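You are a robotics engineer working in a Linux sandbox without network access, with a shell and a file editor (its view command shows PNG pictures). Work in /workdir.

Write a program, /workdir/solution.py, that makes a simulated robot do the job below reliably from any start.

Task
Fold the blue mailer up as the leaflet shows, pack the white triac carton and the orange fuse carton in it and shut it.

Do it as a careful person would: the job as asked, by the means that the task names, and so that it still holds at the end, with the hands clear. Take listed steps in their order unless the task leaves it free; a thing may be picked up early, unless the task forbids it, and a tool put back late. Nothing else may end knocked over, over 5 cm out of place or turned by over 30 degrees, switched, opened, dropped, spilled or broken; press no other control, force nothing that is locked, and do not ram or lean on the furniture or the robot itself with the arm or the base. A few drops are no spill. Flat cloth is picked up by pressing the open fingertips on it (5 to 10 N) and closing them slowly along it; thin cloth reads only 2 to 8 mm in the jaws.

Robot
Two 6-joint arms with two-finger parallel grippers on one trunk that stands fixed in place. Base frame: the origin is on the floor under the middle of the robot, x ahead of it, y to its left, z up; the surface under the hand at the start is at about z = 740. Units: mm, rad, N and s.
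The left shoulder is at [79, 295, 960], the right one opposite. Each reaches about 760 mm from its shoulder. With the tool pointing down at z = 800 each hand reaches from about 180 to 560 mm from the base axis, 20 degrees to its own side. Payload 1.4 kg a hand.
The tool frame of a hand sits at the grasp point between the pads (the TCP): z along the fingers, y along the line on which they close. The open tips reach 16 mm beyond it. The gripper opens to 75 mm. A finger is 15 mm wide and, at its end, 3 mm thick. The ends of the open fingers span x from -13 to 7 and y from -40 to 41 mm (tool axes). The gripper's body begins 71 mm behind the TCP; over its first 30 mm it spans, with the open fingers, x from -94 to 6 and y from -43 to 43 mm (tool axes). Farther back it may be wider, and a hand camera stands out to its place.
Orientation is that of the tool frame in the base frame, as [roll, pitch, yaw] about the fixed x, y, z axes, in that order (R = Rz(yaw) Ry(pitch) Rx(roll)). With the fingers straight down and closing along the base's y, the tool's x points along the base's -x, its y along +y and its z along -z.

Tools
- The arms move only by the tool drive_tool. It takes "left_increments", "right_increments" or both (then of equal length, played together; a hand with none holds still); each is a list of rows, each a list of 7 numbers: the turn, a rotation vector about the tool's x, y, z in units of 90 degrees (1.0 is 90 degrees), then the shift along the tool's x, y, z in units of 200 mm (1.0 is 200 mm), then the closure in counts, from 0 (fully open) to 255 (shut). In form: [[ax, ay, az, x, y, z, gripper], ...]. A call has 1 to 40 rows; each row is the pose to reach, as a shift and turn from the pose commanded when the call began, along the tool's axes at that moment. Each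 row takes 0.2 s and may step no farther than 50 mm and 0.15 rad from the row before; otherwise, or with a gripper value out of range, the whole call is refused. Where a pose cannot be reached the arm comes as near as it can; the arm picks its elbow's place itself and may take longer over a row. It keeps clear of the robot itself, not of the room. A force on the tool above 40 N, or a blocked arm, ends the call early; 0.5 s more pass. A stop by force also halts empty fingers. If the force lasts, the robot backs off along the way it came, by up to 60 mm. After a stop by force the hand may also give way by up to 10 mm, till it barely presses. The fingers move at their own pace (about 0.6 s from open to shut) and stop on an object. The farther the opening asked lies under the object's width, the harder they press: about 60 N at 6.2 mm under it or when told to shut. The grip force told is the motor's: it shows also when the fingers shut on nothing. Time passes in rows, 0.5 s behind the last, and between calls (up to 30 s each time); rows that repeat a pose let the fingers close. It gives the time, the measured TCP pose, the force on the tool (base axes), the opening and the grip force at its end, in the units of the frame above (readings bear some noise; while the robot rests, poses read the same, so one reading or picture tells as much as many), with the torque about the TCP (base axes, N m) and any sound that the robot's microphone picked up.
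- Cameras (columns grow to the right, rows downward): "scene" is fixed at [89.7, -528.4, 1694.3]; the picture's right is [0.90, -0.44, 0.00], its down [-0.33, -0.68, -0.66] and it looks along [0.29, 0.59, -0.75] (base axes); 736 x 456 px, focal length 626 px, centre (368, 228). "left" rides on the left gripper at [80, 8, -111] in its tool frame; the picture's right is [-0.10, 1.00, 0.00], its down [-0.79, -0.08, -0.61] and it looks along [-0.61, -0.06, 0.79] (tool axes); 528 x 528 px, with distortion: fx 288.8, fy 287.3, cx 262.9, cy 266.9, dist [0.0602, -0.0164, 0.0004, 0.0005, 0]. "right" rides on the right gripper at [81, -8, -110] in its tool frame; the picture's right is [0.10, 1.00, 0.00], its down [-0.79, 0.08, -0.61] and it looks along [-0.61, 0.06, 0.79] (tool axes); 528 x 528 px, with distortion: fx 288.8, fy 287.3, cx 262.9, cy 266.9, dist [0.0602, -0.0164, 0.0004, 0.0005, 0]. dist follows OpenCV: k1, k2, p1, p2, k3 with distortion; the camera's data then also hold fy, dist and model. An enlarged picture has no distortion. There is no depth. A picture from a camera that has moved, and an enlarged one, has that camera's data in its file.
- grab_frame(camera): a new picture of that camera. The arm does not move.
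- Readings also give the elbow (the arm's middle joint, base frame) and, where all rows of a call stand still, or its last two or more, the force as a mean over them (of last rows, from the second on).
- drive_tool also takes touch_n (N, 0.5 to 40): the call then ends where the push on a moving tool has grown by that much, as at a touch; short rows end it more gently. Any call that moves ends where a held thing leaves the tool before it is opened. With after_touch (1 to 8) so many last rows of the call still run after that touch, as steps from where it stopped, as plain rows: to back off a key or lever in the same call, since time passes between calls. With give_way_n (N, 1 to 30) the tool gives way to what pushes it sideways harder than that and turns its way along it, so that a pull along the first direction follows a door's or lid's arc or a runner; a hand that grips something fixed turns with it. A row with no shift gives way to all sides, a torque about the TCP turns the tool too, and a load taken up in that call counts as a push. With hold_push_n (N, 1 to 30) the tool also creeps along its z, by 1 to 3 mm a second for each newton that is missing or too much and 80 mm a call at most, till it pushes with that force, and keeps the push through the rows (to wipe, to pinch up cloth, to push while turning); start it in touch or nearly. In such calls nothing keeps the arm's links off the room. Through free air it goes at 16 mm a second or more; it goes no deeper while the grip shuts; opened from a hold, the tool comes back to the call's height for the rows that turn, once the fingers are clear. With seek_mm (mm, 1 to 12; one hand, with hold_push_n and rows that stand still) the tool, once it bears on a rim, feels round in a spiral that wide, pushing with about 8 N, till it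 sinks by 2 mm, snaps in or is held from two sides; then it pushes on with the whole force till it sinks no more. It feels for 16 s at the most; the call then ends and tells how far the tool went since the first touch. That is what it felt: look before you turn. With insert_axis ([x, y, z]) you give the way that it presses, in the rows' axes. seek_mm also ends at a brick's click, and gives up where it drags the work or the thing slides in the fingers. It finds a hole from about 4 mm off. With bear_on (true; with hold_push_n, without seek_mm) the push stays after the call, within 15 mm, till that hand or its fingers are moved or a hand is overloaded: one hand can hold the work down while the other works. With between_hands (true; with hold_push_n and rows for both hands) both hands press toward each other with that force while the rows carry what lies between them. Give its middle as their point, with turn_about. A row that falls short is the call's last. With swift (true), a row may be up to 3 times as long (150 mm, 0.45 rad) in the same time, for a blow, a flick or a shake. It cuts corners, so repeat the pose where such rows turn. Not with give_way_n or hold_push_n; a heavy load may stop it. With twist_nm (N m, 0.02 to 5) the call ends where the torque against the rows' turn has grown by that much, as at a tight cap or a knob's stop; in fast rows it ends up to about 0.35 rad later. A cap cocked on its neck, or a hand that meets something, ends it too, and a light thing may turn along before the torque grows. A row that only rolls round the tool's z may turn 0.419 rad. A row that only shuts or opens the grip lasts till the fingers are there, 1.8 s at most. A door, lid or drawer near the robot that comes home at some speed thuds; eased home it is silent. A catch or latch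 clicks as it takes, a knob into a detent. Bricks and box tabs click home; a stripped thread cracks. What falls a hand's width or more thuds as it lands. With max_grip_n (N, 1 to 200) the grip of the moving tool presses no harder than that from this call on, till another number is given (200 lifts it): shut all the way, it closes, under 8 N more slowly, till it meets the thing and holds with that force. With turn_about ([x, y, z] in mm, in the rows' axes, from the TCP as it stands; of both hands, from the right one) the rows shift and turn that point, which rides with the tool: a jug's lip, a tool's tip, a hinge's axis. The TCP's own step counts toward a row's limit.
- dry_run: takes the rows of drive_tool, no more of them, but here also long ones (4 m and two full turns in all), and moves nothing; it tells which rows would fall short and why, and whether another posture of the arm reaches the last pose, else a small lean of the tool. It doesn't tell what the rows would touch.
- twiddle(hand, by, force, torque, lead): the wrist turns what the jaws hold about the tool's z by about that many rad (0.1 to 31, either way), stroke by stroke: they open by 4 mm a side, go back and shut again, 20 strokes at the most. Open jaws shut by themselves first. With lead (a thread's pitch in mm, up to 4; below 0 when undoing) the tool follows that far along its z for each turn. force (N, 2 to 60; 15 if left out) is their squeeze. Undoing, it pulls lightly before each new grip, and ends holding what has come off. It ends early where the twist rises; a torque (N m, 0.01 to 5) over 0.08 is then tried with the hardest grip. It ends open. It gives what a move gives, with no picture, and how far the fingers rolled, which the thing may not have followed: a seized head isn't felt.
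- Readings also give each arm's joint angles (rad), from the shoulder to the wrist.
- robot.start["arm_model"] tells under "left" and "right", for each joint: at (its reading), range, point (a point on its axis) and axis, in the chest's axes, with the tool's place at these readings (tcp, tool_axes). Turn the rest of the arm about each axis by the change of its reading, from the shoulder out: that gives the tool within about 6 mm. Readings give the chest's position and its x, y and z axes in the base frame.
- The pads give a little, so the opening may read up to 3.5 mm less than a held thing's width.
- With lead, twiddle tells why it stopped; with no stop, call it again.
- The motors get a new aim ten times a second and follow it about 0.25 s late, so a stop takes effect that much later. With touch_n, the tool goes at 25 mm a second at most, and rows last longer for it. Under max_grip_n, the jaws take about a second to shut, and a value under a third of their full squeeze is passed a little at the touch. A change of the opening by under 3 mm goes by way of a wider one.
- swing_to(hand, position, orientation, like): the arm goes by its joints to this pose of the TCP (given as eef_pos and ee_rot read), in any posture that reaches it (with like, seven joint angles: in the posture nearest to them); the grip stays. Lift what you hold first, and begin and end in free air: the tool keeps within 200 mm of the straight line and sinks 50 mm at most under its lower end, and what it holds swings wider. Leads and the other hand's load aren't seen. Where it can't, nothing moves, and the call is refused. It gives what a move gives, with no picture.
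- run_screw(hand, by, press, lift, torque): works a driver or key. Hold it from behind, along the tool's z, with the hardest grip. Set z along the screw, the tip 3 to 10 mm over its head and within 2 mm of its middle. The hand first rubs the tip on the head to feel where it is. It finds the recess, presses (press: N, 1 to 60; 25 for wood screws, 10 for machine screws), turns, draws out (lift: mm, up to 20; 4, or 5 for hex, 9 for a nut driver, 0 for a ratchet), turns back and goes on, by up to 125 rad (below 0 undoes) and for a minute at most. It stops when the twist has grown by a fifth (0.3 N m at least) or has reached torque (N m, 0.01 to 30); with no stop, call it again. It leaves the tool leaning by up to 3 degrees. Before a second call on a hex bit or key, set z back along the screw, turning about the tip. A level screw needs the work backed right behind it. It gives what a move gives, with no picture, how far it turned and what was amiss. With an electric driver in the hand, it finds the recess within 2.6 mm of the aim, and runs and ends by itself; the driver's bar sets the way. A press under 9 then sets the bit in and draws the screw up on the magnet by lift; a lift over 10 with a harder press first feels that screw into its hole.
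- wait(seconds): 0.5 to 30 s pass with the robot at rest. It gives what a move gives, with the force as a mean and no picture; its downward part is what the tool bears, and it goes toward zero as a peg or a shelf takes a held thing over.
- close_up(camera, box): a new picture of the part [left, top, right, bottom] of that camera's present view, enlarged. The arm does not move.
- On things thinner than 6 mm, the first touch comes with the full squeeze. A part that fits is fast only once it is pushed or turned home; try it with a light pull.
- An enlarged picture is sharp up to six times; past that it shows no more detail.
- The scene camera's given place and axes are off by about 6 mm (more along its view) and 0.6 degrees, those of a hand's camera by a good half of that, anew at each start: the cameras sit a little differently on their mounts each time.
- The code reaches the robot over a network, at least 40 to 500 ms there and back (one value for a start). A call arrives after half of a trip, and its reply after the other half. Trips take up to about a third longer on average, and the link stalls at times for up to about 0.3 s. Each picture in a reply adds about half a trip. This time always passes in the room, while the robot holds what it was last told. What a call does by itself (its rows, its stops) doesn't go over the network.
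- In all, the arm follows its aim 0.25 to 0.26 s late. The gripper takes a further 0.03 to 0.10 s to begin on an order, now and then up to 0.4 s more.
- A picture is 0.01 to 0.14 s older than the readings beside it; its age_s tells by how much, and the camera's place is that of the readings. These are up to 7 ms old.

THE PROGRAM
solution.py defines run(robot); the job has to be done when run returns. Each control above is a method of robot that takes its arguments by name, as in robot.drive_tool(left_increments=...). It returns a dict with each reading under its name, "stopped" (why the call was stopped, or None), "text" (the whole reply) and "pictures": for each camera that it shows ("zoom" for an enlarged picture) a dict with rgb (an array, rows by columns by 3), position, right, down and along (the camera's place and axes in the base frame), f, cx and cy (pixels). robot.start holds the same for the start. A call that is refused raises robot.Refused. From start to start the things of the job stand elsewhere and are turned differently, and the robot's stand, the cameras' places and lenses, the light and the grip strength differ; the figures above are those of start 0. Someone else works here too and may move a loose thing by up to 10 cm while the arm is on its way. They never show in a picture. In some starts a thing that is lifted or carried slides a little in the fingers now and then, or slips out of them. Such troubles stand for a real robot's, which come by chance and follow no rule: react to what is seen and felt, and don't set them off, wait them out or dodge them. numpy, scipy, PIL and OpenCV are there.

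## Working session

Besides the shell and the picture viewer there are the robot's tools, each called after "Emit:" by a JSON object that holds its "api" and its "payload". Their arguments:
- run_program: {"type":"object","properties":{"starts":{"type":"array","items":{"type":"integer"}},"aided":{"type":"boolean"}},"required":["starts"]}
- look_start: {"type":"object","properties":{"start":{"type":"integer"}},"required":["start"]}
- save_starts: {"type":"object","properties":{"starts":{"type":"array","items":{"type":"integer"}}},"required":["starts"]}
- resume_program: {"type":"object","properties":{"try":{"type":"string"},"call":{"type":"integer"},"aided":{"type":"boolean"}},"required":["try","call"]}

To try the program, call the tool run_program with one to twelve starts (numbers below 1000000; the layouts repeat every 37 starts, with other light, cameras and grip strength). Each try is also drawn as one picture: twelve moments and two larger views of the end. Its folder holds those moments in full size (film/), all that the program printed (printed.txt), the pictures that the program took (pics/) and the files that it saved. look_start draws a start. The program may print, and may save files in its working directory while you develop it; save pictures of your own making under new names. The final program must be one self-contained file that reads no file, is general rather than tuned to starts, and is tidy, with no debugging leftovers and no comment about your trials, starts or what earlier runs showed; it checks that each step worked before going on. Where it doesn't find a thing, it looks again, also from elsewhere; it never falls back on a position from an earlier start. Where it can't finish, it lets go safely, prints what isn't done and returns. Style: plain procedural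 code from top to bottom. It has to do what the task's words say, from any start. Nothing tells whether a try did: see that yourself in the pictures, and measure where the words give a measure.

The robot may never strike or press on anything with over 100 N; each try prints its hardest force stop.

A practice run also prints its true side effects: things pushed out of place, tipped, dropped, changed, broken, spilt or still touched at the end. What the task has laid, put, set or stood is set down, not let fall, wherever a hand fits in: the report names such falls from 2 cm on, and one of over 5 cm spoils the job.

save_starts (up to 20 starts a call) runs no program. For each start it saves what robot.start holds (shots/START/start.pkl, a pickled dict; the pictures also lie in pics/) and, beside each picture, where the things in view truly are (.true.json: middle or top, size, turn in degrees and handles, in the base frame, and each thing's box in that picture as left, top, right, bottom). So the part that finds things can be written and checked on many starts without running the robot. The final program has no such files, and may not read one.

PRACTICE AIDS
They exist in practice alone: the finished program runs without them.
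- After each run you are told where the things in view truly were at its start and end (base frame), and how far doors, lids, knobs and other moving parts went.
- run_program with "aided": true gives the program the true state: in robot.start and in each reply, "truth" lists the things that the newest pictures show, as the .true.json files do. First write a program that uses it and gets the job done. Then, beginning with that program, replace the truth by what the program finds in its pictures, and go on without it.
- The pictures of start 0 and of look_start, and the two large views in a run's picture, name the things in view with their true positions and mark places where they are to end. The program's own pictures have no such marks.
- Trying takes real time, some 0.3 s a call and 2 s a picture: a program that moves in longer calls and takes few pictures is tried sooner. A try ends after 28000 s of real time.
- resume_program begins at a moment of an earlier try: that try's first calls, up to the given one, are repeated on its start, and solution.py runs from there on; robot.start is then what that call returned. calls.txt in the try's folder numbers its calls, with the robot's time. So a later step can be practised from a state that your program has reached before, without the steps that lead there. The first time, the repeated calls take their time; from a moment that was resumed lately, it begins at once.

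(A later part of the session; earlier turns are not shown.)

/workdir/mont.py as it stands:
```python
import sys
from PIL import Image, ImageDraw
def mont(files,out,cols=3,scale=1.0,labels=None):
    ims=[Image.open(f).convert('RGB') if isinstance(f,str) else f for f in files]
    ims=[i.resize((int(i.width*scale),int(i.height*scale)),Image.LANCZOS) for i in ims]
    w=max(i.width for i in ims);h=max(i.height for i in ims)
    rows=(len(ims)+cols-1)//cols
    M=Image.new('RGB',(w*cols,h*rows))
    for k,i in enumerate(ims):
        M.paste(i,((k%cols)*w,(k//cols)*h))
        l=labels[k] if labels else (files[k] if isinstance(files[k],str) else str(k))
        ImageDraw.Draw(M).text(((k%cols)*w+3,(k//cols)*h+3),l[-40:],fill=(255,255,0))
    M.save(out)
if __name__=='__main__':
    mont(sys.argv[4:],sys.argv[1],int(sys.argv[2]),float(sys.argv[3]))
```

```bash
cd /workdir && cat dev/lib0.py dev/walls0.py dev/sides0.py dev/exp.py
```

```text
UP=np.array([0,0,1.])
def tool(tip,lean=(0,0),edge=0,point=TIP):
    """lean: degrees toward +x and +y; edge: way the camera side faces, 0 = front, 90 = right"""
    return pose(tip,(-np.tan(np.radians(lean[0])),-np.tan(np.radians(lean[1])),-1),(sd(edge),-cd(edge),0),point)
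def slanted(tip,u,e,yaw,roll,tilt,point):
    u=np.array(u,float);e=np.array(e,float);z=np.array([0,0,-1.])
    x=e*cd(yaw)-u*sd(yaw)
    x,z=x*cd(roll)+z*sd(roll),z*cd(roll)-x*sd(roll)
    R=turn(np.cross([0,0,-1],u),tilt)
    return pose(tip,R@z,R@x,point)
def above(T,h): return frame((0,0,h))@T
def back_off(T,d): return T@frame((0,0,-d))
def hold(h,p,lean,edge,force=15,via=70):
    state['gap'][h]=0
    T=tool((*p,CARD+1),lean,edge)
    move(**{h:[above(T,via),above(T,12)]})
    move(speed=40,**{h:[(T,(0,0,-2)),(T,(0,0,-force))]})
def release(h,height=70):
    T=state['aim'][h]
    move(**{h:[above(T,2),above(T,height)]})
def scoop(h,p,u,e,N=3.5,gap=60,tilt=35):
    p,u=np.array([*p,0.]),np.array(u,float)
    state['gap'][h]=gap
    P=np.array([-4,-np.sign(np.dot(np.cross([0,0,-1],e),u))*gap/2,16])
    def L(a,z,roll,tilt,n=0,fz=0,yaw=6): return (slanted(p+a*u+z*UP,u,e,yaw,roll,tilt,P),n*u+fz*UP)
    move(**{h:[L(-20,60,27,15),L(-12,8,-3,10)]})
    move(speed=20,**{h:[L(-10,0,-3,10,0,-1.5),L(-3,0,-3,10,1.5,-1.5),L(1,0,-3,10,N,-1.5)]});show('edge',h,pt=P)
    move(speed=40,**{h:[L(1,11,-3,10,N)]});show('up',h,pt=P)
    move(speed=60,**{h:[L(1,12,27,16,N),L(2,13,27,tilt,N,0,0)]});show('tilt',h,pt=P)
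    move(speed=40,**{h:[L(14,16,27,tilt,1,0,0)]});show('on',h,pt=P)
    return P
def crease(a,k):
    return k*np.interp(a,[0,24,32,55,180],[0,0.42,0.42,0.12,0.09])
def finger_points():
    lines = ([(7, 0, 16), (7, 0, -63)], [(7, 1.8, 16), (7, 7, -13), (7, 23.3, -52), (7, 23.3, -63)],
             [(-4, 0, 16), (-43, 2, -25), (-72, 2, -45)], [(-4, 1.8, 16), (-12, 7, -13), (-30, 23, -52)])
    return np.vstack([np.vstack([along_edges(line, 2.5, False)[0], line]) for line in lines])
FINGER = finger_points()
def fingers(gap):
    one = FINGER + (0, gap / 2, 0)
    return np.vstack([one, one * (1, -1, 1)])
def sunk(T, F, panels, gap=0):
    """How far the fingers reach through the underside of the panels that lie in the plane of frame F."""
    P = at(inv(state["mailer"] @ F) @ T, fingers(gap))
    inside = np.zeros(len(P), bool)
    for name in panels:
        outline = np.array(PANELS[name][3], np.float32)
        inside |= [cv2.pointPolygonTest(outline, (x, y), False) >= 0 for x, y in P[:, :2].tolist()]
    state['contact']=fingers(gap)[inside][P[inside, 2].argmax()]
    return P[inside, 2].max()
def against(panels, angles, spot, lean, edge, force=0, clear=0, gap=0, point=TIP):
    """The pose in which the fingers, with their tips at a spot of the flat blank, bear on the panels' underside."""
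    F = panel_frames(angles)[panels[0]]
    T = tool(at(F, (*spot, 0)), lean, edge, point)
    T = frame(-(state["mailer"] @ F)[:3, 2] * (sunk(T, F, panels, gap) + clear)) @ T
    return expect((T, force * F[:3, 2]),**angles)
def pushed_to(hand, panels, angles, guess, gap=0):
    """The fold angle at which the first of the panels bears on the fingers."""
    T, a = true_pose(hand), guess
    for _ in range(4):
        here, on = (sunk(T, panel_frames({**angles, panels[0]: b})[panels[0]], panels, gap) for b in (a, a + 1))
        a += np.clip(here / (here - on), -15, 15)
    return a
def local(hand): return inv(state['mailer'])@true_pose(hand)
def shifted(T,v): return frame(state['mailer'][:3,:3]@v)@T
def REAL(): return 'robot' in state
def front(PEAK=147):
    hold('left',(-45,90),(-30,0),-75,25);show('hold','left')
    u,e,X=(0,1,0),(1,0,0),62
    touching('right','front','right front ear')
    P=scoop('right',(X,-117.6),u,e)
    def frame_of(floor,front): return about((0,56.5,1.45),(1,0,0),-floor)@panel_frames({'front':front})['front']
    def lift(a):
        tilt=np.interp(a,[35,55],[35,28]);d=np.interp(a,[42,56],[17,28])
        tip=at(frame_of(a,4),(X,-117.6,0))+d*np.array([0,sd(tilt),-cd(tilt)])
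        return expect((slanted(tip,u,e,0,np.interp(a,[36,56],[27,48]),tilt,P),np.array([0,sd(a),cd(a)])*crease(a,1.22)/0.174+(0,0.5,0)),tilt=a,back=a,front=4)
    move(speed=70,right=[lift(a) for a in (12,18,24,30,36,42,48,56)]);show('56','right',pt=P)
    def B(floor,front,push=None):
        T=slanted(at(frame_of(floor,front),(X,-89.6,1.45)),u,e,0,48,90-floor-front,TIP)
        return expect((T,-UP*(crease(front,1.22)/0.113/cd(floor)+0.5 if push is None else push)),tilt=floor,back=max(floor,23),front=front)
    state['gap']['right']=0
    move(speed=40,dwell=4,right=B(62,8,0));show('pinch','right')
    move(speed=70,right=[B(70-a,a) for a in (14,22,30,38,46)]);show('f46','right')
    release('left',30);move(left=tool((-75,50,70),(-35,5),-85))
    move(speed=70,right=[B(70-a,a) for a in (54,62,70)]+[B(0,80,2)]);show('f84','right');resync()
    hold("left",(-66,30),(-40,6),-85,25,via=30);show('hold2','left')
    move(speed=70,right=[B(0,a,0.5) for a in (100,115,130)]+[B(0,PEAK,3)]);show('f145','right');peek()
    a=PEAK
    if REAL():
      for k in range(2):
        y=local('right')[:3,1];got=np.degrees(np.arctan2(abs(y[1]),-abs(y[2])));print('got',got)
        a+=PEAK-got
        move(speed=40,dwell=5,right=B(0,a,5+2*k));show('over','right');peek()
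      state['robot'].wait(seconds=25)
    move(speed=70,right=[B(0,a,0.5) for a in (130,115,100,90)])
    grip('right',40);now(front=87);T=back_off(state['aim']['right'],50);move(right=[T,above(T,40)]);resync();peek()
    T=tool((-66,30,CARD+1),(-40,-20),-84);move(speed=80,left=[(state['aim']['left'],(0,0,-12)),(T,(0,0,-12)),(T,(0,0,-25))]);show('off','left');save('front')
def back(PEAK=158):
    touching('right','right wing','lid')
    def W(a,depth=28,gap=40,force=0,drop=0,lid=3):
        F=panel_frames({'back':a,'lid':lid})['lid'];n,rad=F[:3,2],F[:3,1]
        out=np.interp(a,[25,70],[28,0]);phi=np.interp(a,[25,70],[8,32])
        z=(np.array([-1,0,0])*cd(phi)-rad*sd(phi))*cd(out)-n*sd(out)
        return expect((pose(at(F,(134.2,184,-drop)),z,np.cross(n,z),np.array([-8,-gap/2,16-depth])),force*n),back=a)
    state['gap']['right']=50
    T=W(25,gap=50,drop=8,lid=0)[0]
    move(right=[tool((190,60,110),(45,-10),10),shifted(T,(45,0,12))]);show('pre','right')
    move(speed=80,right=T);show('under','right')
    move(speed=70,right=[W(a,gap=50,force=1.3,lid=7) for a in (30,38,46,55,64,72)]);show('b75','right')
    state['gap']['right']=0
    T=W(72,gap=3,lid=8,force=1.3)
    move(speed=40,dwell=4,right=T);show('pinch','right');peek()
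    G=inv(state['mailer']@panel_frames({'back':72,'lid':8})['right wing'])@T[0]
    def R(b,dz=0,lid=None,force=None):
        ang={'back':b,'lid':np.interp(b,[75,90,120,140,158],[8,8,4,-2,-15]) if lid is None else lid,'right wing':np.interp(b,[105,140],[0,-13])}
        return expect((above(state['mailer']@panel_frames(ang)['right wing']@G,dz),-UP*(np.interp(b,[75,110,140,158],[2.5,3,4.5,9]) if force is None else force)),**ang)
    move(speed=70,right=R(72));H=state['aim']['left'];move(left=[above(H,3),back_off(above(H,10),90),tool((-200,-30,120),(-30,-10),-60)]);show('free','right')
    move(speed=90,right=[R(b) for b in (84,92,100,110,120,130,140,150,PEAK)]);show('b146','right');peek()
    move(speed=40,dwell=8,right=R(PEAK,-28));show('over','right');peek()
    if REAL(): state['robot'].wait(seconds=25)
    move(speed=90,right=[R(b,lid=0,force=2) for b in (138,130,120,110,100,94)]+[R(91,lid=0,force=0)])
    grip('right',40);T=back_off(state['aim']['right'],60);move(right=T);resync();peek();save('walls');show('off','right')
def OTHER(h): return 'left' if h=='right' else 'right'
def hold_floor(h,X=62,force=25):
    s=-SIDE[h];state['gap'][h]=0
    T=tool((s*X,22,CARD+1),(s*40,-18),s*84)
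    move(**{h:[shifted(T,(s*90,-28,90)),shifted(T,(s*35,-14,45)),back_off(T,12)]})
    move(speed=40,**{h:[(T,(0,0,-2)),(T,(0,0,-force))]});show('hold',h)
def let_go(h):
    s=-SIDE[h];T=state['aim'][h]
    move(**{h:[above(T,2),shifted(T,(s*35,-14,45)),shifted(T,(s*100,-28,90))]})
def ears(h,W={'front':88,'back':88}):
    s=-SIDE[h];state['gap'][h]=0
    for end,t in (('back',1),('front',-1)):
        name=h+' '+end+' ear';touching(h,name)
        def E(e,clear=0,force=0,r=130):
            lean=(s*np.interp(e,[100,142],[38,44]),-np.interp(e,[100,142],[22,36] if t>0 else [21,19]))
            return against([name],{**W,name:e},(s*r,t*(56.5+22)),lean,-s*np.interp(e,[100,142],[62,65] if t>0 else [62,52]),force,clear)
        T=E(-18,10)[0]
        move(**{h:[shifted(T,(s*50,0,25)),T]});show('pre',h)
        move(speed=80,**{h:[E(e,0,f) for e,f in ((-5,1),(15,2.5),(30,3),(50,2),(70,1.5),(90,1.5),(110,1.5),(125,1.5),(138,1.5),(148,1.5))]});show('e140',h)
        move(speed=60,dwell=15,**{h:E(148,0,1.5)});peek()
        move(speed=120,**{h:[E(e) for e in (125,110,95,80)]+[E(80,12)]})
        touching(h);T=state['aim'][h];move(**{h:shifted(T,(s*35,0,45))});show('off',h)
    now(**{h+' front ear':85,h+' back ear':85})
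def upright(h):
    s=-SIDE[h];touching(h,'front')
    def F(a,clear=0,force=0): return against(['front'],{'front':a},(s*70,-103),(s*38,-22),-s*62,force,clear)
    T=F(76,8)[0]
    move(**{h:[shifted(T,(s*20,0,40)),T]});move(speed=60,dwell=3,**{h:F(97,0,0.7)});show('front',h);peek()
    move(**{h:[F(86,12),shifted(T,(s*70,0,40))]});touching(h,h+' wing')
    def B(a,clear=0,force=0): return against([h+' wing'],{'back':a},(s*118,180),(s*50,8),0,force,clear)
    T=B(76,10)[0];now(back=87)
    move(**{h:[tool((s*180,20,120),(s*50,0),0),shifted(T,(s*50,0,10)),T]});move(speed=70,dwell=3,**{h:B(96,0,0.3)});show('back',h);peek()
    move(**{h:[B(85,10),shifted(T,(s*60,0,10)),tool((s*200,0,110),(s*30,-10),0)]});touching(h);show('off',h);resync();peek()
def side(h):
    s=-SIDE[h];u=np.array([-s,0,0.]);e=(0,-1,0);inner=h+' inner';touching(h,inner,h+' outer',h+' top')
    P=scoop(h,(s*220.2,0),u,e);peek()
    sign=np.sign(P[1])
    def S(o,t,i,tilt,force,gap,d=17):
        ang={h+' outer':o,h+' top':t,inner:i};F=panel_frames(ang)[inner];phi=max(o+t+i,90-tilt)
        tip=at(F,(s*220.2,0,0))+d*np.array([-s*cd(phi),0,-sd(phi)])
        return expect((slanted(tip,u,e,0,30,tilt,np.array([1.5,sign*gap/2,16])),force*F[:3,2],gap),**ang)
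    move(speed=70,**{h:[S(o,t,t,tilt,f,g) for o,t,tilt,f,g in ((12,5,35,1.5,60),(22,9,35,2.5,60),(32,9,35,2.5,50),(45,5,32,1.2,40),(60,4,22,1,30),(75,4,12,1,30),(88,4,8,1.5,30))]});show('o90',h);snap('o90',(s*60,0,50),130)
    def L(x,z,gap,tilt,force):
        return (slanted((s*x,0,z),u,e,0,33,tilt,np.array([1.5,-sign*gap/2,16])),np.array([s*force[0],0,force[1]]),gap)
    move(**{h:[L(100,105,24,15,(0,0)),L(125,92,24,25,(0,0)),L(150,72,24,35,(0,0))]});now(**{h+' outer':45,h+' top':0,inner:0});T=back_off(state['aim'][h],45)
    move(**{h:[T,shifted(T,(s*50,0,0)),L(200,72,30,35,(0,0))]});show('around',h);peek()
    def K(o,t,i,tilt,force,gap,d=14):
        ang={h+' outer':o,h+' top':t,inner:i};F=panel_frames(ang)[inner]
        p=at(F,(s*(220.2-d),0,-1.8));f=force*F[:3,2]
        return expect(L(s*p[0],p[2],gap,tilt,(s*f[0],f[2])),**ang)
    move(speed=90,**{h:[K(o,t,t,tilt,f,g) for o,t,tilt,f,g in ((45,2,45,0.5,30),(60,4,40,1,40),(75,4,32,1,55),(88,4,25,1.5,66))]});show('again',h);peek()
    move(speed=50,**{h:[K(90,t,i,15,f,66) for t,i,f in ((12,10,3),(24,18,5.5))]});show('t24',h);peek()
    move(speed=50,**{h:[K(90,t,i,tilt,f,66) for t,i,tilt,f in ((36,18,10,5),(50,10,5,3),(64,8,0,2.5),(80,8,-4,2.5))]});show('t80',h);snap('t80',(s*60,0,50),130)
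    for x,z,gap,tilt,f in ((43,52,62,-3,(1,-4)),(46,40,54,0,(0,-3)),(58,30,40,0,(0,-1.5)),(70,26,28,0,(0,-1)),(80,26,16,0,(0,-1))):
        now(**{h+' outer':90,h+' top':90,inner:np.degrees(np.arctan2(62-z,86-x))})
        move(speed=40,**{h:L(x,z,gap,tilt,f)});show('sq%d'%x,h);peek()
    now(**{inner:90})
    save('sq80');wipe(h)
def wipe(h,N=10):
    s=-SIDE[h];T=slanted((s*90,3,28),(-s,0,0),(0,-1,0),0,33,0,TIP)
    move(speed=40,**{h:(T,(0,0,0),14)});grip(h,0,6,max_grip_n=N);show('sq',h);peek()
    for f in (10,18,26):
        move(speed=40,**{h:(T,(0,0,-f))});show('wipe %d'%f,h);peek()
    move(speed=60,**{h:above(T,-12)});grip(h,0,3,max_grip_n=200);show('full',h);peek()
def press_top(h,force=14):
    s=-SIDE[h];state['gap'][h]=0;touching(h,h+' top',h+' inner',h+' outer')
    T=tool((s*88.5,0,64),(s*8,-22),s*85)
    move(**{h:[above(T,40),above(T,10)]})
    for f in (5,force+6):
        move(speed=40,**{h:(T,(0,0,-f))});show('top %d'%f,h);peek(h)
    move(**{h:above(T,30)});show('top',h);peek(h)
def clamp(h,force=12):
    s=-SIDE[h];state['gap'][h]=30;touching(h,h+' top',h+' inner',h+' outer',h+' front ear',h+' back ear')
    T=slanted((s*90,3,16),(-s,0,0),(0,-1,0),0,33,0,TIP)
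    move(**{h:[back_off(T,75)]});move(speed=90,**{h:T});grip(h,0);move(speed=40,**{h:(T,(0,0,-force))});show('clamp',h)
def unclamp(h):
    s=-SIDE[h];T=state['aim'][h]
    move(speed=60,**{h:T});grip(h,26,3);U=frame((0,0,0))@T;U[2,3]=TABLE+95;U=shifted(U,(0,-15,0));move(**{h:[U,shifted(U,(s*100,0,15))]});touching(h);show('unclamp',h)
BOX={'front':87,'back':89,'right outer':90,'right top':82,'right inner':97,'right front ear':90,'right back ear':90,'left outer':90,'left top':82,'left inner':97,'left front ear':90,'left back ear':90}
def pinched(panel,angles,spot,toward,side,slant):
    """Fingers on either face of a panel, tips at a spot of it, pointing `toward` but slanted to `side`."""
    F=panel_frames(angles)[panel];a,b=F[:3,:2]@toward,F[:3,:2]@side
    return expect(pose(at(F,(*spot,CARD/2)),a*cd(slant)-b*sd(slant),b*cd(slant)+a*sd(slant)),**angles)
def hold_front(h,force=10,x=27,slant=47):
    s=-SIDE[h];state['gap'][h]=26;touching(h,'front')
    T=pinched('front',{'front':87},(s*x,-85),(0,1),(s,0),slant)
    move(**{h:[shifted(T,(s*90,0,70)),shifted(T,(s*20,0,50))]});move(speed=90,**{h:T});grip(h,0,3);move(speed=40,**{h:(T,(0,0,-force))});show('hold',h)
def leave_front(h):
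    s=-SIDE[h];T=state['aim'][h]
    move(speed=60,**{h:T});grip(h,26,3);move(**{h:[shifted(T,(s*20,0,50)),shifted(T,(s*130,10,80))]});touching(h);show('left',h)
def pinch_turn(h,name,spot,toward,side,slant,peak,rest,lid):
    state['gap'][h]=40;touching(h,name)
    def W(w): return pinched(name,{'back':88,'lid':np.interp(w,[0,27,60],[0,lid,0]),name:w},spot,toward,side,slant)
    T=W(0);move(**{h:[shifted(back_off(T,70),(0,-15,0)),back_off(T,50)]});move(speed=90,**{h:T});show('pre',h);grip(h,0,3)
    move(speed=80,**{h:[W(w) for w in (10,20,27)]});show('w27',h);peek()
    move(speed=80,dwell=3,**{h:[W(w) for w in np.linspace(38,peak,5)]});show('peak',h);peek()
    move(speed=120,**{h:[W(w) for w in np.linspace(peak,rest,4)[1:]]});grip(h,30,3)
    move(**{h:back_off(state['aim'][h],45)});show('off',h);peek()
def sweep(h,name,spot,toward,side,slant,rest,peak,tilt=10,give=0):
    def S(w,clear=0,force=0,behind=9,out=0,bend=0):
        ang={'back':87+min(bend,4),'lid':max(bend-4,0),name:w};F=panel_frames(ang)[name];lid=panel_frames(ang)['lid']
        R=(inv(state['mailer'])@pinched(name,{**ang,name:tilt},spot,toward,side,slant))[:3,:3]
        p=at(F,(*(np.array(spot)+out*np.array(toward)),-clear-1.8*(w<90)));gap=max(at(inv(lid),p)[2]+behind,0)
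        return expect((pose(p,R[:,2],R[:,0],np.array([1.5,np.sign(R[:,1]@lid[:3,2])*gap/2,16])),force*F[:3,2],gap),**ang)
    T=S(rest-8,10);U=back_off(T[0],45)
    move(**{h:[(U,(0,0,0),T[2]),T]});show('behind',h);peek()
    def bent(w): return S(w,0,2,bend=give*np.interp(w,[45,70,90,115],[1,0.8,0.5,0]))
    move(speed=70,**{h:[S(rest,0,1,bend=give/2),bent(rest+5),bent(rest+15)]});show('s60',h);peek()
    move(speed=70,**{h:[bent(w) for w in (76,90)]});show('s90',h);peek()
    move(speed=70,**{h:[bent(w) for w in np.linspace(90,min(peak,135),4)[1:]]});show('s135',h);peek()
    if peak>135: move(speed=50,dwell=15,**{h:S(peak,0,0,0)});show('squeezed',h);peek()
    return S
def wing(h):
    s=-SIDE[h];name=h+' wing'
    pinch_turn(h,name,(s*106,176),(0,-1),(s,0),45,75,42,0)
    S=sweep(h,name,(s*121,176),(0,-1),(s,0),62,40,156)
    touching(h,name,'lid')
    move(speed=90,**{h:[S(w) for w in (135,115,100,85)]+[S(80,12)]});now(**{name:88});touching(h)
    T=state['aim'][h];move(**{h:[shifted(T,(s*25,0,0)),tool((s*170,0,150),(s*45,-15),s*70)]});show('off',h);peek()
def flap(h):
    s=-SIDE[h]
    pinch_turn(h,'flap',(s*46,250),(0,-1),(s,0),42,80,42,10)
    S=sweep(h,'flap',(s*26,265),(0,-1),(s,0),35,42,116,0,19)
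    return S
def hold_top(h,force=22,y=0):
    s=-SIDE[h];state['gap'][h]=0;touching(h,h+' top',h+' inner',h+' outer')
    T=tool((s*89.5,y,64),(s*36,-10),0)
    move(**{h:[shifted(T,(s*50,-10,50)),above(T,10)]})
    move(speed=40,**{h:[(T,(0,0,-3)),(T,(0,0,-force))]});show('top',h);peek()
def leave_top(h):
    s=-SIDE[h];T=state['aim'][h]
    move(speed=60,**{h:above(T,3)});move(**{h:shifted(T,(s*80,-10,60))});touching(h);show('offtop',h)
def vee(h):
    """Lid angle, reach along the lid and flap angle that the two fingertips allow."""
    T=local(h);gap=state['reply'][h+'_finger_gap']
    q,p=sorted((at(T,(4,k*gap/2,16))[1:] for k in (-1,1)),key=lambda v:v[0])
    hinge=np.array([55.5,63.3]);r=np.linalg.norm(p-hinge)
    lid=np.degrees(np.arctan2(hinge[0]-p[0],p[1]-hinge[1])+np.arcsin(1.45/r))
    d=q-hinge-110*np.array([-sd(lid),cd(lid)]);s=np.linalg.norm(d)
    return lid,r,np.degrees(np.arctan2(-d[0],d[1])+np.arcsin(1.45/s))%360-lid,s
def shut(h='left',o='right',F=118):
    s=-SIDE[h];touching(h,'lid','flap')
    def V(a,lean,f,force=1.5,extra=0,r=None,gap=None,slant=35,reach=37):
        ang={'back':min(91,87+a),'lid':max(a-4,0),'flap':f};F=panel_frames(ang);n=F['lid'][:3,2]
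        R=(inv(state['mailer'])@pinched('lid',{'back':90,'lid':lean},(0,0),(0,-1),(s,0),slant))[:3,:3]
        across=R[:,1]*np.sign(R[:,1]@n)
        if r is None:
            q=at(F['flap'],(s*26,228.4+reach,0));gap=at(inv(F['lid']),q)[2]/(across@n);p=q-gap*across;gap+=extra
        else: p=at(F['lid'],(s*26,118.4+r,0))
        return expect((pose(p,R[:,2],R[:,0],np.array([4,-np.sign(R[:,1]@n)*gap/2,16])),force*n,gap),**ang)
    def tell(tag):
        show(tag,h)
        if REAL(): print('      lid %.0f r %.0f flap %.0f s %.0f'%vee(h))
        peek()
    extra=0;save('V')
    for a,lean,force in ((4,-5,0),(14,3,1.5),(24,12,2.5),(34,21,2.5),(44,30,1.5),(54,38,1.2),(61,43,1.2),(66,47,1.2),(71,50,1.2)):
        for _ in range(3):
            move(speed=50,**{h:V(a,lean,F,force,extra)});tell('l%d'%a)
            if not REAL(): break
            lid,r,flap,reach=vee(h);extra+=np.radians(flap-F)*reach*0.5
            if abs(flap-F)<6: break
        if REAL() and lid>67: break
    if not REAL(): r=82
    snap('l70',(0,0,60),140);save('l70')
    move(speed=50,**{h:[V(73,25,104,1.5,0,r,36),V(74,10,101,1.5,0,r,44),V(75,8,101,1.5,0,r,60)]});tell('open')
    move(speed=50,**{h:[V(84,8,95,3,0,r,60)]});tell('p80')
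    move(speed=50,**{h:[V(93,8,90,4,0,r,60)]});tell('p89')
    move(speed=50,**{h:[V(93,8,90,10,0,r,60)]});tell('p90')
    if REAL(): state['robot'].wait(seconds=5)
    move(speed=40,**{h:[V(93,8,90,0,0,r,60),V(88,8,90,0,0,r,60)]});tell('up');T=state['aim'][h];move(speed=60,**{h:above(T,60)});peek();show('end',h)
def run(robot):
    load(robot,'038_start15/state_wings.pkl');leave_front('right');hold_top('right',16);move(left=tool((-130,20,250),(-35,-10),-70));flap('left');shut();leave_top('right');robot.wait(seconds=20);snap('shut',(0,0,60),140)
```

```bash
cd /workdir && sed -n 95,263p dev/mot.py; cat dev/check.py; cat dev/dry.py; cat /tmp/d6.py
```

```text
                [*(rotvec((back @ T)[:3, :3]) / (np.pi / 2)).tolist(), *((back @ T)[:3, 3] / 200).tolist(), counts(gap)]
                for T, gap in part]
            state["command"][hand], state["gap"][hand] = part[-1]
        reply = state["reply"] = state["robot"].drive_tool(**call, **options)
        note(reply, aims)
        if reply["stopped"] and "left the tool" in reply["stopped"]:
            done = first + int(reply["stopped"].split("row ")[1].split()[0])
            rest = {hand: rows[hand][min(done, len(rows[hand]) - 1):] if hand in aims
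                    else [(state["command"][hand], state["gap"][hand])] for hand in HANDS}
            state["command"] = {hand: read_pose(reply, hand) for hand in HANDS}
            return send(rest, **options)
        if reply["stopped"] or "short by" in reply["text"]:
            for hand in HANDS if reply["stopped"] else aims:
                state["command"][hand] = read_pose(reply, hand)
                state["aim"][hand], state["force"][hand] = true_pose(hand), np.zeros(3)
            return False
    return True


def levers(hand, q):
    """How the fingertips move with each joint (m/rad)."""
    frames = arm_frames(hand, q)
    tip = at(frames[-1] @ TOOL_ZERO, TIP)
    return np.array([np.cross(T[:3, :3] @ a, tip - at(T, p)) for T, p, a in zip(frames, JOINT_POINT, JOINT_AXIS)]) / 1000


def within_reach(hand, T):
    """The pose, leaned about the fingertips by as little as it takes for the arm to reach it."""
    for _ in range(12):
        if motor_joints(hand, T)[1] > 0.03:
            return T
        T = max((about(at(T, TIP), axis, 2) @ T for axis in np.vstack([np.eye(3), -np.eye(3)])),
                key=lambda leaned: motor_joints(hand, leaned)[1])
    raise RuntimeError("out of reach: %s %s" % (hand, T[:3, 3]))


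def move(speed=150, dwell=1, **paths):
    """Takes the hands through true poses (one or a list for each) at about `speed` mm/s. A pose may come in a tuple
    with the force (mailer frame) that the fingertips are to exert there, and after it the opening."""
    aims = {}
    for hand, stops in paths.items():
        rows, T, force, gap = [], state["aim"][hand], state["force"][hand], state["gap"][hand]
        for stop in stops if isinstance(stops, list) else [stops]:
            goal, push, opening = (*stop, gap)[:3] if isinstance(stop, tuple) else (stop, (0, 0, 0), gap)
            goal, push = within_reach(hand, goal), state["mailer"][:3, :3] @ push
            n = max(len(spread(T, [goal], speed * 0.2, min(0.12, speed * 0.002))), int(np.linalg.norm(push - force) / 4),
                    int(abs(opening - gap) / (speed * 0.2)))
            steps = max(1, int(abs(opening - gap) / 4))
            rows += [(between(T, goal, t), force + t * (push - force), gap + round(t * steps) / steps * (opening - gap))
                     for t in np.arange(1, n + 1) / n]
            T, force, gap = goal, push, opening
        last, way, aims[hand] = motor_joints(hand, state["aim"][hand])[0], state["way"][hand], []
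        for T, force, gap in rows + rows[-1:] * dwell:
            q = motor_joints(hand, T)[0]
            way = np.clip(way + (q - last) / np.radians(0.12), -1, 1)
            aims[hand].append((forward(hand, q + way * (STICTION + WIND_UP) + levers(hand, q) @ force / STIFFNESS), gap))
            last = q
        state["aim"][hand], state["force"][hand], state["way"][hand] = T, force, way
    return send(aims)


def felt(hand):
    """The force (mailer frame) that the fingertips exert, from how far the joints lag behind their command."""
    q = joints_for(hand, read_pose(state["reply"], hand))[0]
    lag = joints_for(hand, state["command"][hand])[0] - q - state["way"][hand] * STICTION
    give = levers(hand, q) / STIFFNESS[:, None]
    return state["mailer"][:3, :3].T @ np.linalg.lstsq(give / STICTION[:, None], lag / STICTION, rcond=None)[0]


def swing(hand, T):
    """Takes a hand through free air by its joints."""
    q = motor_joints(hand, T)[0]
    goal = forward(hand, q)
    before = joints_for(hand, read_pose(state["reply"], hand))[0]
    state["reply"] = state["robot"].swing_to(
        hand=hand, position=goal[:3, 3].tolist(), orientation=Rot.from_matrix(goal[:3, :3]).as_euler("xyz").tolist(),
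        like=[float(a) for a in to_robot_joints(hand, q)])
    state["command"][hand], state["aim"][hand], state["way"][hand] = goal, T, np.sign(q - before)


def grip(hand, gap, rows=4, **options):
    return send({hand: [(state["command"][hand], gap)] * rows}, **options)


def pose(tip, down, edge, point=TIP):
    """Tool pose in the base frame from the place of a point of the tool, the way the fingers point and the way
    their straight edge faces, all in the mailer's frame."""
    z = unit(down)
    x = unit(np.asarray(edge, float) - z * np.dot(edge, z))
    R = np.array([x, np.cross(z, x), z]).T
    return state["mailer"] @ frame(np.asarray(tip, float) - R @ point, R)


def settle(hand, within=0.7, tries=3):
    """Works off what the joints' friction has left between a hand in free air and its aim."""
    goal = motor_joints(hand, state["aim"][hand])[0]
    for _ in range(tries):
        if np.linalg.norm(at(true_pose(hand), TIP) - at(state["aim"][hand], TIP)) < within:
            break
        way = state["way"][hand]
        now = joints_for(hand, read_pose(state["reply"], hand))[0]
        told = joints_for(hand, state["command"][hand])[0]
        miss = goal + way * WIND_UP - now
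        off = np.abs(miss) > np.radians([0.05, 0.05, 0.05, 0.1, 0.1, 0.3])
        back = off & (np.sign(miss) != np.sign(told - now))
        told = np.where(back, now + miss + np.sign(miss) * np.minimum(STICTION, np.abs(told - now)), told + miss * off)
        state["way"][hand] = np.where(back, 0, way)
        send({hand: [(forward(hand, told), state["gap"][hand])]})


def begin(robot):
    start = robot.start
    state.update(robot=robot, reply=start, views=[], epoch=0)
    state["mount"] = {h: inv(read_pose(start, h)) @ camera_pose(start["pictures"][h]) for h in HANDS}
    state["error"] = {h: ERROR_MEAN.copy() for h in HANDS}
    state["command"] = {h: read_pose(start, h) for h in HANDS}
    state["way"] = {h: np.zeros(6) for h in HANDS}
    state["force"] = {h: np.zeros(3) for h in HANDS}
    state["gap"] = {h: 75.0 for h in HANDS}
    state["aim"] = {h: true_pose(h) for h in HANDS}
    state["finger fit"] = {}


def picture(camera):
    return state["robot"].grab_frame(camera=camera)["pictures"][camera]


def true_camera(hand):
    return true_pose(hand) @ true_mount(hand, state["error"][hand])


def planar(v):
    return frame((v[0], v[1], TABLE), rz(v[2]))


def planar_values(T):
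    return np.array([T[0, 3], T[1, 3], np.degrees(np.arctan2(T[1, 0], T[0, 0]))])


def solve_errors():
    """Fits both arms' errors and the blank's place to all the views of the blank so far."""
    views, n = state["views"], len(ERROR_MEAN)

    def misses(v):
        errors, out = {"left": v[:n], "right": v[n:2 * n]}, []
        for hand, q, seen, weight in views:
            D = inv(bent_pose(hand, q, errors[hand]) @ true_mount(hand, errors[hand])) @ planar(v[2 * n:]) @ inv(seen)
            out.append(weight @ np.r_[D[:3, 3], rotvec(D[:3, :3])])
        for hand in HANDS:
            out.append((errors[hand] - ERROR_MEAN) / ERROR_SPREAD)
            if hand in state["finger fit"]:
                out.append((errors[hand][11:14] - state["finger fit"][hand]) / 0.25)
        return np.concatenate(out)

    fit = least_squares(misses, np.r_[state["error"]["left"], state["error"]["right"], planar_values(state["mailer"])],
                        loss="soft_l1", f_scale=2, max_nfev=12)
    motors = {h: motor_joints(h, state["aim"][h])[0] for h in HANDS}
    state["error"], state["mailer"] = {"left": fit.x[:n], "right": fit.x[n:2 * n]}, planar(fit.x[2 * n:])
    state["aim"] = {h: bent_pose(h, q + droop(h, q), state["error"][h]) for h, q in motors.items()}
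    return np.linalg.norm(fit.fun[:6 * len(views)].reshape(-1, 6), axis=1)


def view_blank(hand):
    pic = picture(hand)
    seen, information, count, share = fit_blank(pic, inv(true_camera(hand)) @ state["mailer"])
    if count > 80 and share > 0.75:
        spread_of_view = np.linalg.inv(information) * 0.3 ** 2 + np.diag([0.35] * 3 + [0.0015] * 3) ** 2
        state["views"].append((hand, bent_joints(hand), seen, np.linalg.cholesky(np.linalg.inv(spread_of_view)).T))
    return pic
import os;os.environ['OMP_NUM_THREADS']=os.environ['OPENBLAS_NUM_THREADS']='1'
# offline reach / clearance checker (development only)
exec(open('/workdir/dev/geo.py').read())
from scipy.spatial.distance import cdist
np.set_printoptions(precision=0,suppress=True,linewidth=170)
TIP=np.array([1.5,0,16.])
def seg(a,b,r=0,step=7):
    a,b=np.array(a,float),np.array(b,float);n=max(2,int(np.linalg.norm(b-a)/step)+1)
    return [(*(a+(b-a)*t),r) for t in np.linspace(0,1,n)]
def poly(P,r=0): return [p for a,b in zip(P,P[1:]) for p in seg(a,b,r)]
_G={}
def gripper(gap):
    if gap in _G: return _G[gap]
    f=[]
    for s in (-1,1):
        g=gap/2
        for line in ([(7,0,16),(7,0,-63)],[(7,1.8,16),(7,7,-13),(7,23.3,-52),(7,23.3,-63)],
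                     [(-4,0,16),(-43,2,-25),(-72,2,-45),(-94,2,-51),(-94,2,-63)],[(-4,1.8,16),(-12,7,-13),(-30,23,-52),(-94,12,-58)],[(-43,6,-25),(-30,23,-52)]):
            f+=poly([(x,s*(g+y),z) for x,y,z in line])
    b=[]
    for z in (-63,-87): b+=poly([(6,-43,z),(6,43,z),(-95,43,z),(-95,-43,z),(6,-43,z)])
    b+=seg((-44,0,-100),(-44,0,-166),29,15)
    c=seg((-16,0,-120),(70,0,-120),9,12)+[(86,0,-120,24)]
    _G[gap]=(np.array(f),np.array(b),np.array(c));return _G[gap]
def body(hand,T,gap):
    q,m=joints_for(hand,T);fr=arm_frames(hand,q)
    parts={}
    for n,p in zip(('finger','rails','cam'),gripper(gap)): parts[n]=np.c_[at(T,p[:,:3]),p[:,3]]
    parts['wrist']=np.array(seg(at(fr[3],(235,0,250)),at(fr[3],(310,0,250)),31,15)+seg(at(fr[3],(300,0,250)),at(fr[3],(265,0,324)),30,15)+seg(at(fr[2],(265,0,324)),at(fr[2],(20,0,324)),33,25))
    G=at(T,(-44,0,-70));S=[at(fr[1],(20,0,0)),at(fr[2],(20,0,264)),at(fr[3],(265,0,324)),at(fr[4],(265,0,250)),G]
    global CAPS;CAPS=np.array([p for a,b in zip(S,S[1:]) for p in seg(a,b,76,20)]+seg(G,T[:3,3],48,15))
    return parts,q,m
def poly_dist(P,outline):
    O=np.array(outline,float);A,B=O,np.roll(O,-1,0);d=B-A
    t=np.clip(((P[:,None,:2]-A)*d).sum(-1)/np.maximum((d*d).sum(-1),1e-9),0,1)
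    e=np.linalg.norm(P[:,None,:2]-A-t[...,None]*d,axis=-1).min(1)
    y=P[:,None,1];cross=((A[:,1]>y)!=(B[:,1]>y))&(P[:,None,0]<A[:,0]+(y-A[:,1])*d[:,0]/np.where(d[:,1]==0,1e-9,d[:,1]))
    e[cross.sum(1)%2==1]=0
    return np.hypot(e,np.maximum(np.abs(P[:,2]-CARD/2)-CARD/2,0))
def short(n): return n.replace('left ','L').replace('right ','R').replace(' ','')
_F={}
BOX={n:(np.min(p[3],0),np.max(p[3],0)) for n,p in PANELS.items()}
def frames_for(angles):
    key=tuple(sorted(angles.items()))
    if key not in _F:
        W=about((0,56.5,1.45),(1,0,0),-angles.get('tilt',0));_F[key]={k:inv(W@v) for k,v in panel_frames(angles).items()}
    return _F[key]
_C={}
def against_panels(pn,Q,r,tipish,fr,touch,out):
    for n,Fi in fr.items():
        if n not in touch and abs(Fi[2,2]-1)<1e-6 and abs(Fi[2,3])<1e-6: continue
        L=at(Fi,Q);lo,hi=BOX[n]
        rough=np.sqrt((np.maximum(np.maximum(lo-L[:,:2],L[:,:2]-hi),0)**2).sum(1)+np.maximum(np.abs(L[:,2]-CARD/2)-CARD/2,0)**2)-r
        if n in touch and pn=='finger': rough=np.where(tipish,99,rough)
        m=rough<min(45,rough.min()+15)
        if not m.any(): continue
        out[pn+'-'+short(n)]=(poly_dist(L[m],PANELS[n][3])-r[m]).min()+(6 if n in touch and pn=='finger' else 0)
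def clear(M,hand,Tm,gap,angles,touch=(),near=22):
    T=M@Tm;parts,q,m=body(hand,T,gap);out={'joint':m*100};caps=CAPS
    fr=frames_for(angles);Mi=inv(M);key=(np.round(Tm,3).tobytes(),gap,id(fr),tuple(touch));known=key in _C
    if len(_C)>5000: _C.clear();known=False
    own=_C.setdefault(key,{})
    for pn,P in parts.items():
        Q=at(Mi,P[:,:3]);r=P[:,3]
        tipish=(gripper(gap)[0][:,2]>16-near) if pn=='finger' else np.zeros(len(P),bool)
        if pn=='wrist': against_panels(pn,Q,r,tipish,fr,touch,out)
        elif not known: against_panels(pn,Q,r,tipish,fr,touch,own)
        out[pn+'-table']=np.where(tipish,99,Q[:,2]-r-3).min()
        dx=P[:,0]-165;dz=P[:,2]-858
        out[pn+'-guard']=(np.where((dx>0)&(dz>0),np.hypot(dx,dz),np.maximum(dx,dz))-r*0.7).min()
    parts['caps']=caps;out.update(own)
    return out,parts,q
def apart(pa,pb):
    def d(A,B): return (cdist(A[:,:3],B[:,:3])-A[:,None,3]-B[None,:,3]).min()
    A=np.vstack([v for k,v in pa.items() if k!='caps'])[::2];B=np.vstack([v for k,v in pb.items() if k!='caps'])[::2]
    return min(d(A,B)-10,d(pa['caps'],pb['caps']))
def tool(hand,tip,out,front,spin,point=TIP):
    s=-SIDE[hand]
    z=-unit((s*np.tan(np.radians(out)),-np.tan(np.radians(front)),1))
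    e=np.array([s*np.sin(np.radians(spin)),-np.cos(np.radians(spin)),0]);x=unit(e-z*(e@z))
    R=np.array([x,np.cross(z,x),z]).T
    return frame(np.asarray(tip,float)-R@point,R)
PLACES=[frame((cx,cy,740),rz(yaw)) for cx,cy,yaw in ((370,70,-90),(392,70,-90),(370,135,-90),(392,135,-90))]
def worst(hands,angles,places=PLACES):
    """hands: list of (hand,Tm,gap,touch)"""
    W={}
    for M in places:
        ps=[]
        for hand,Tm,gap,touch in hands:
            o,p,q=clear(M,hand,Tm,gap,angles,touch);ps.append(p)
            for k,v in o.items(): W[hand[0]+':'+k]=min(W.get(hand[0]+':'+k,999),v)
        if len(ps)==2: W['arms']=min(W.get('arms',999),apart(*ps))
    return sorted(W.items(),key=lambda kv:kv[1])
def report(tag,hands,angles,n=3):
    print('%-14s'%tag,'  '.join('%s %.0f'%kv for kv in worst(hands,angles)[:n]))
def on(panel,x,y,angles,off=0):
    return at(panel_frames(angles)[panel],(x,y,-off))
def search(make,angles,x0,spread=(12,12,25),n=120,cap=18,pull=0.03,seed=0):
    rng=np.random.default_rng(seed);x0=np.array(x0,float)
    def f(x):
        v=np.array([k[1] for k in worst(make(x),angles)]);return -np.log(np.exp(-np.minimum(v,cap+15)/3).sum()+np.exp(-cap/3))*3-pull*np.linalg.norm(x-x0)
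    x,b=x0,f(x0)
    for i in range(n):
        y=x+rng.normal(0,1,len(x))*spread*(1-i/n*0.85);v=f(y)
        if v>b: x,b=y,v
    return np.round(x)
import os;os.environ['OMP_NUM_THREADS']=os.environ['OPENBLAS_NUM_THREADS']='1'
# offline: plays stage functions with perfect arms, reports joint margin, arm distance, guard and panel clearances per tag
import sys
C={};exec(open('/workdir/dev/check.py').read(),C)
exec(open('/workdir/solution.py').read())
np.set_printoptions(precision=0,suppress=True,linewidth=170)
REC={};ORDER=[];CUR={};ANG={};TOUCH={'left':(),'right':()}
def check_now(moving):
    ps=[]
    for h in HANDS:
        o,p,q=C['clear'](state['mailer'],h,inv(state['mailer'])@state['aim'][h],state['gap'][h],ANG,TOUCH[h]);ps.append(p)
        j=np.r_[q-Q_LOW,Q_HIGH-q]
        if j.min()*100<=o['joint']+1e-6: o['q%d'%(j.argmin()%6)]=o.pop('joint')
        mine=['finger-'+C['short'](n) for n in TOUCH[h]];o={k:v for k,v in o.items() if not (k in mine and v>4.5)}
        for k,v in o.items(): CUR[h[0]+':'+k]=min(CUR.get(h[0]+':'+k,999),v)
    CUR['arms']=min(CUR.get('arms',999),C['apart'](*ps))
def move(speed=150,dwell=1,**paths):
    rows={}
    for h,stops in paths.items():
        stops=stops if isinstance(stops,list) else [stops];T=state['aim'][h];rows[h]=[];g=state['gap'][h]
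        for s in stops:
            G=s[0] if isinstance(s,tuple) else s
            r=spread(T,[G],speed*0.2,min(0.12,speed*0.002));T=G
            g1=s[2] if isinstance(s,tuple) and len(s)>2 else g
            rows[h]+=[(x,EXP.get(id(G)) if x is r[-1] else None,round(g+(g1-g)*(i+1)/len(r))) for i,x in enumerate(r)];g=g1
    n=max(len(r) for r in rows.values())
    for k in range(n):
        ex=None;arc=False
        for h,r in rows.items():
            state['aim'][h],e,state['gap'][h]=r[min(k,len(r)-1)];ex=ex or e;arc=arc or any(x[1] for x in r)
        if ex: ANG.update(ex)
        if ex or (not arc and (k%max(1,int(100/speed))==0 or k==n-1)): check_now(rows)
    return True
EXP={};KEEP=[]
def expect(T,**a):
    G=T[0] if isinstance(T,tuple) else T
    KEEP.append(G);EXP[id(G)]={k.replace('_',' '):v for k,v in a.items()};return T
def now(**a): ANG.update({k.replace('_',' '):v for k,v in a.items()})
def touching(h,*p): TOUCH[h]=p
def swing(h,T): state['aim'][h]=T;check_now([h])
def grip(h,gap,rows=4,**o): state['gap'][h]=max(gap,0);check_now([h]);return True
def show(tag,*a,**k):
    if tag not in REC: REC[tag]={};ORDER.append(tag)
    for k,v in CUR.items(): REC[tag][k]=min(REC[tag].get(k,999),v)
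    CUR.clear()
def snap(*a,**k): pass
hsnap=save=resync=peek=snap
def dry(fn,places=None,angles={},n=4):
    REC.clear();ORDER.clear()
    for M in places or C['PLACES']:
        ANG.clear();ANG.update(angles);TOUCH.update(left=(),right=())
        state.update(mailer=M,aim={h:rest_pose(h) for h in HANDS},gap={h:75 for h in HANDS},force={h:np.zeros(3) for h in HANDS})
        fn();show('end')
    for t in ORDER: print('%-12s'%t,'  '.join('%s %.0f'%kv for kv in sorted(REC[t].items(),key=lambda kv:kv[1])[:n]))
exec(open('/workdir/dev/dry.py').read())
_show=show
def show(tag,*a,**k): _show(sys._getframe(1).f_code.co_name[:5]+' '+tag+' '+(a[0][0] if a else '')+PH[0])
PH=['']
def f():
    PH[0]='';state['aim']={h:tool((-SIDE[h]*190,-20,130),(-SIDE[h]*30,-20),0) for h in HANDS}
    front();back();PH[0]='R';hold_floor('left');ears('right');upright('right');side('right');PH[0]='L';let_go('left');ears('left');side('left');unclamp('left');unclamp('right')
    now(**BOX);PH[0]='W'
    hold_front('left');wing('right');leave_front('left');hold_front('right');wing('left');PH[0]='F';leave_front('right');hold_top('right')
    move(left=tool((-130,20,250),(-35,-10),-70));flap('left');PH[0]='S';shut()
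import io,contextlib
for c in eval(sys.argv[1]):
    with contextlib.redirect_stdout(io.StringIO()): dry(f,places=[frame((c[0],c[1],740),rz(c[2]))])
    print(c,'; '.join('%s: %s %.0f'%(t,k,v) for t in ORDER for k,v in REC[t].items() if (':q' in k and v<1) or (('guard' in k or k=='arms') and v<3)))
```

```bash
cd /workdir && python3 mont.py /tmp/m1.png 3 0.85 shots/{0,1,2,3,4,5,6,7,8,9,10,11}/pics/000_scene.png 2>&1 | tail -1; ls shots/0/pics
```

```text
000_left.json
000_left.png
000_left.true.json
000_right.json
000_right.png
000_right.true.json
000_scene.json
000_scene.png
000_scene.true.json
```

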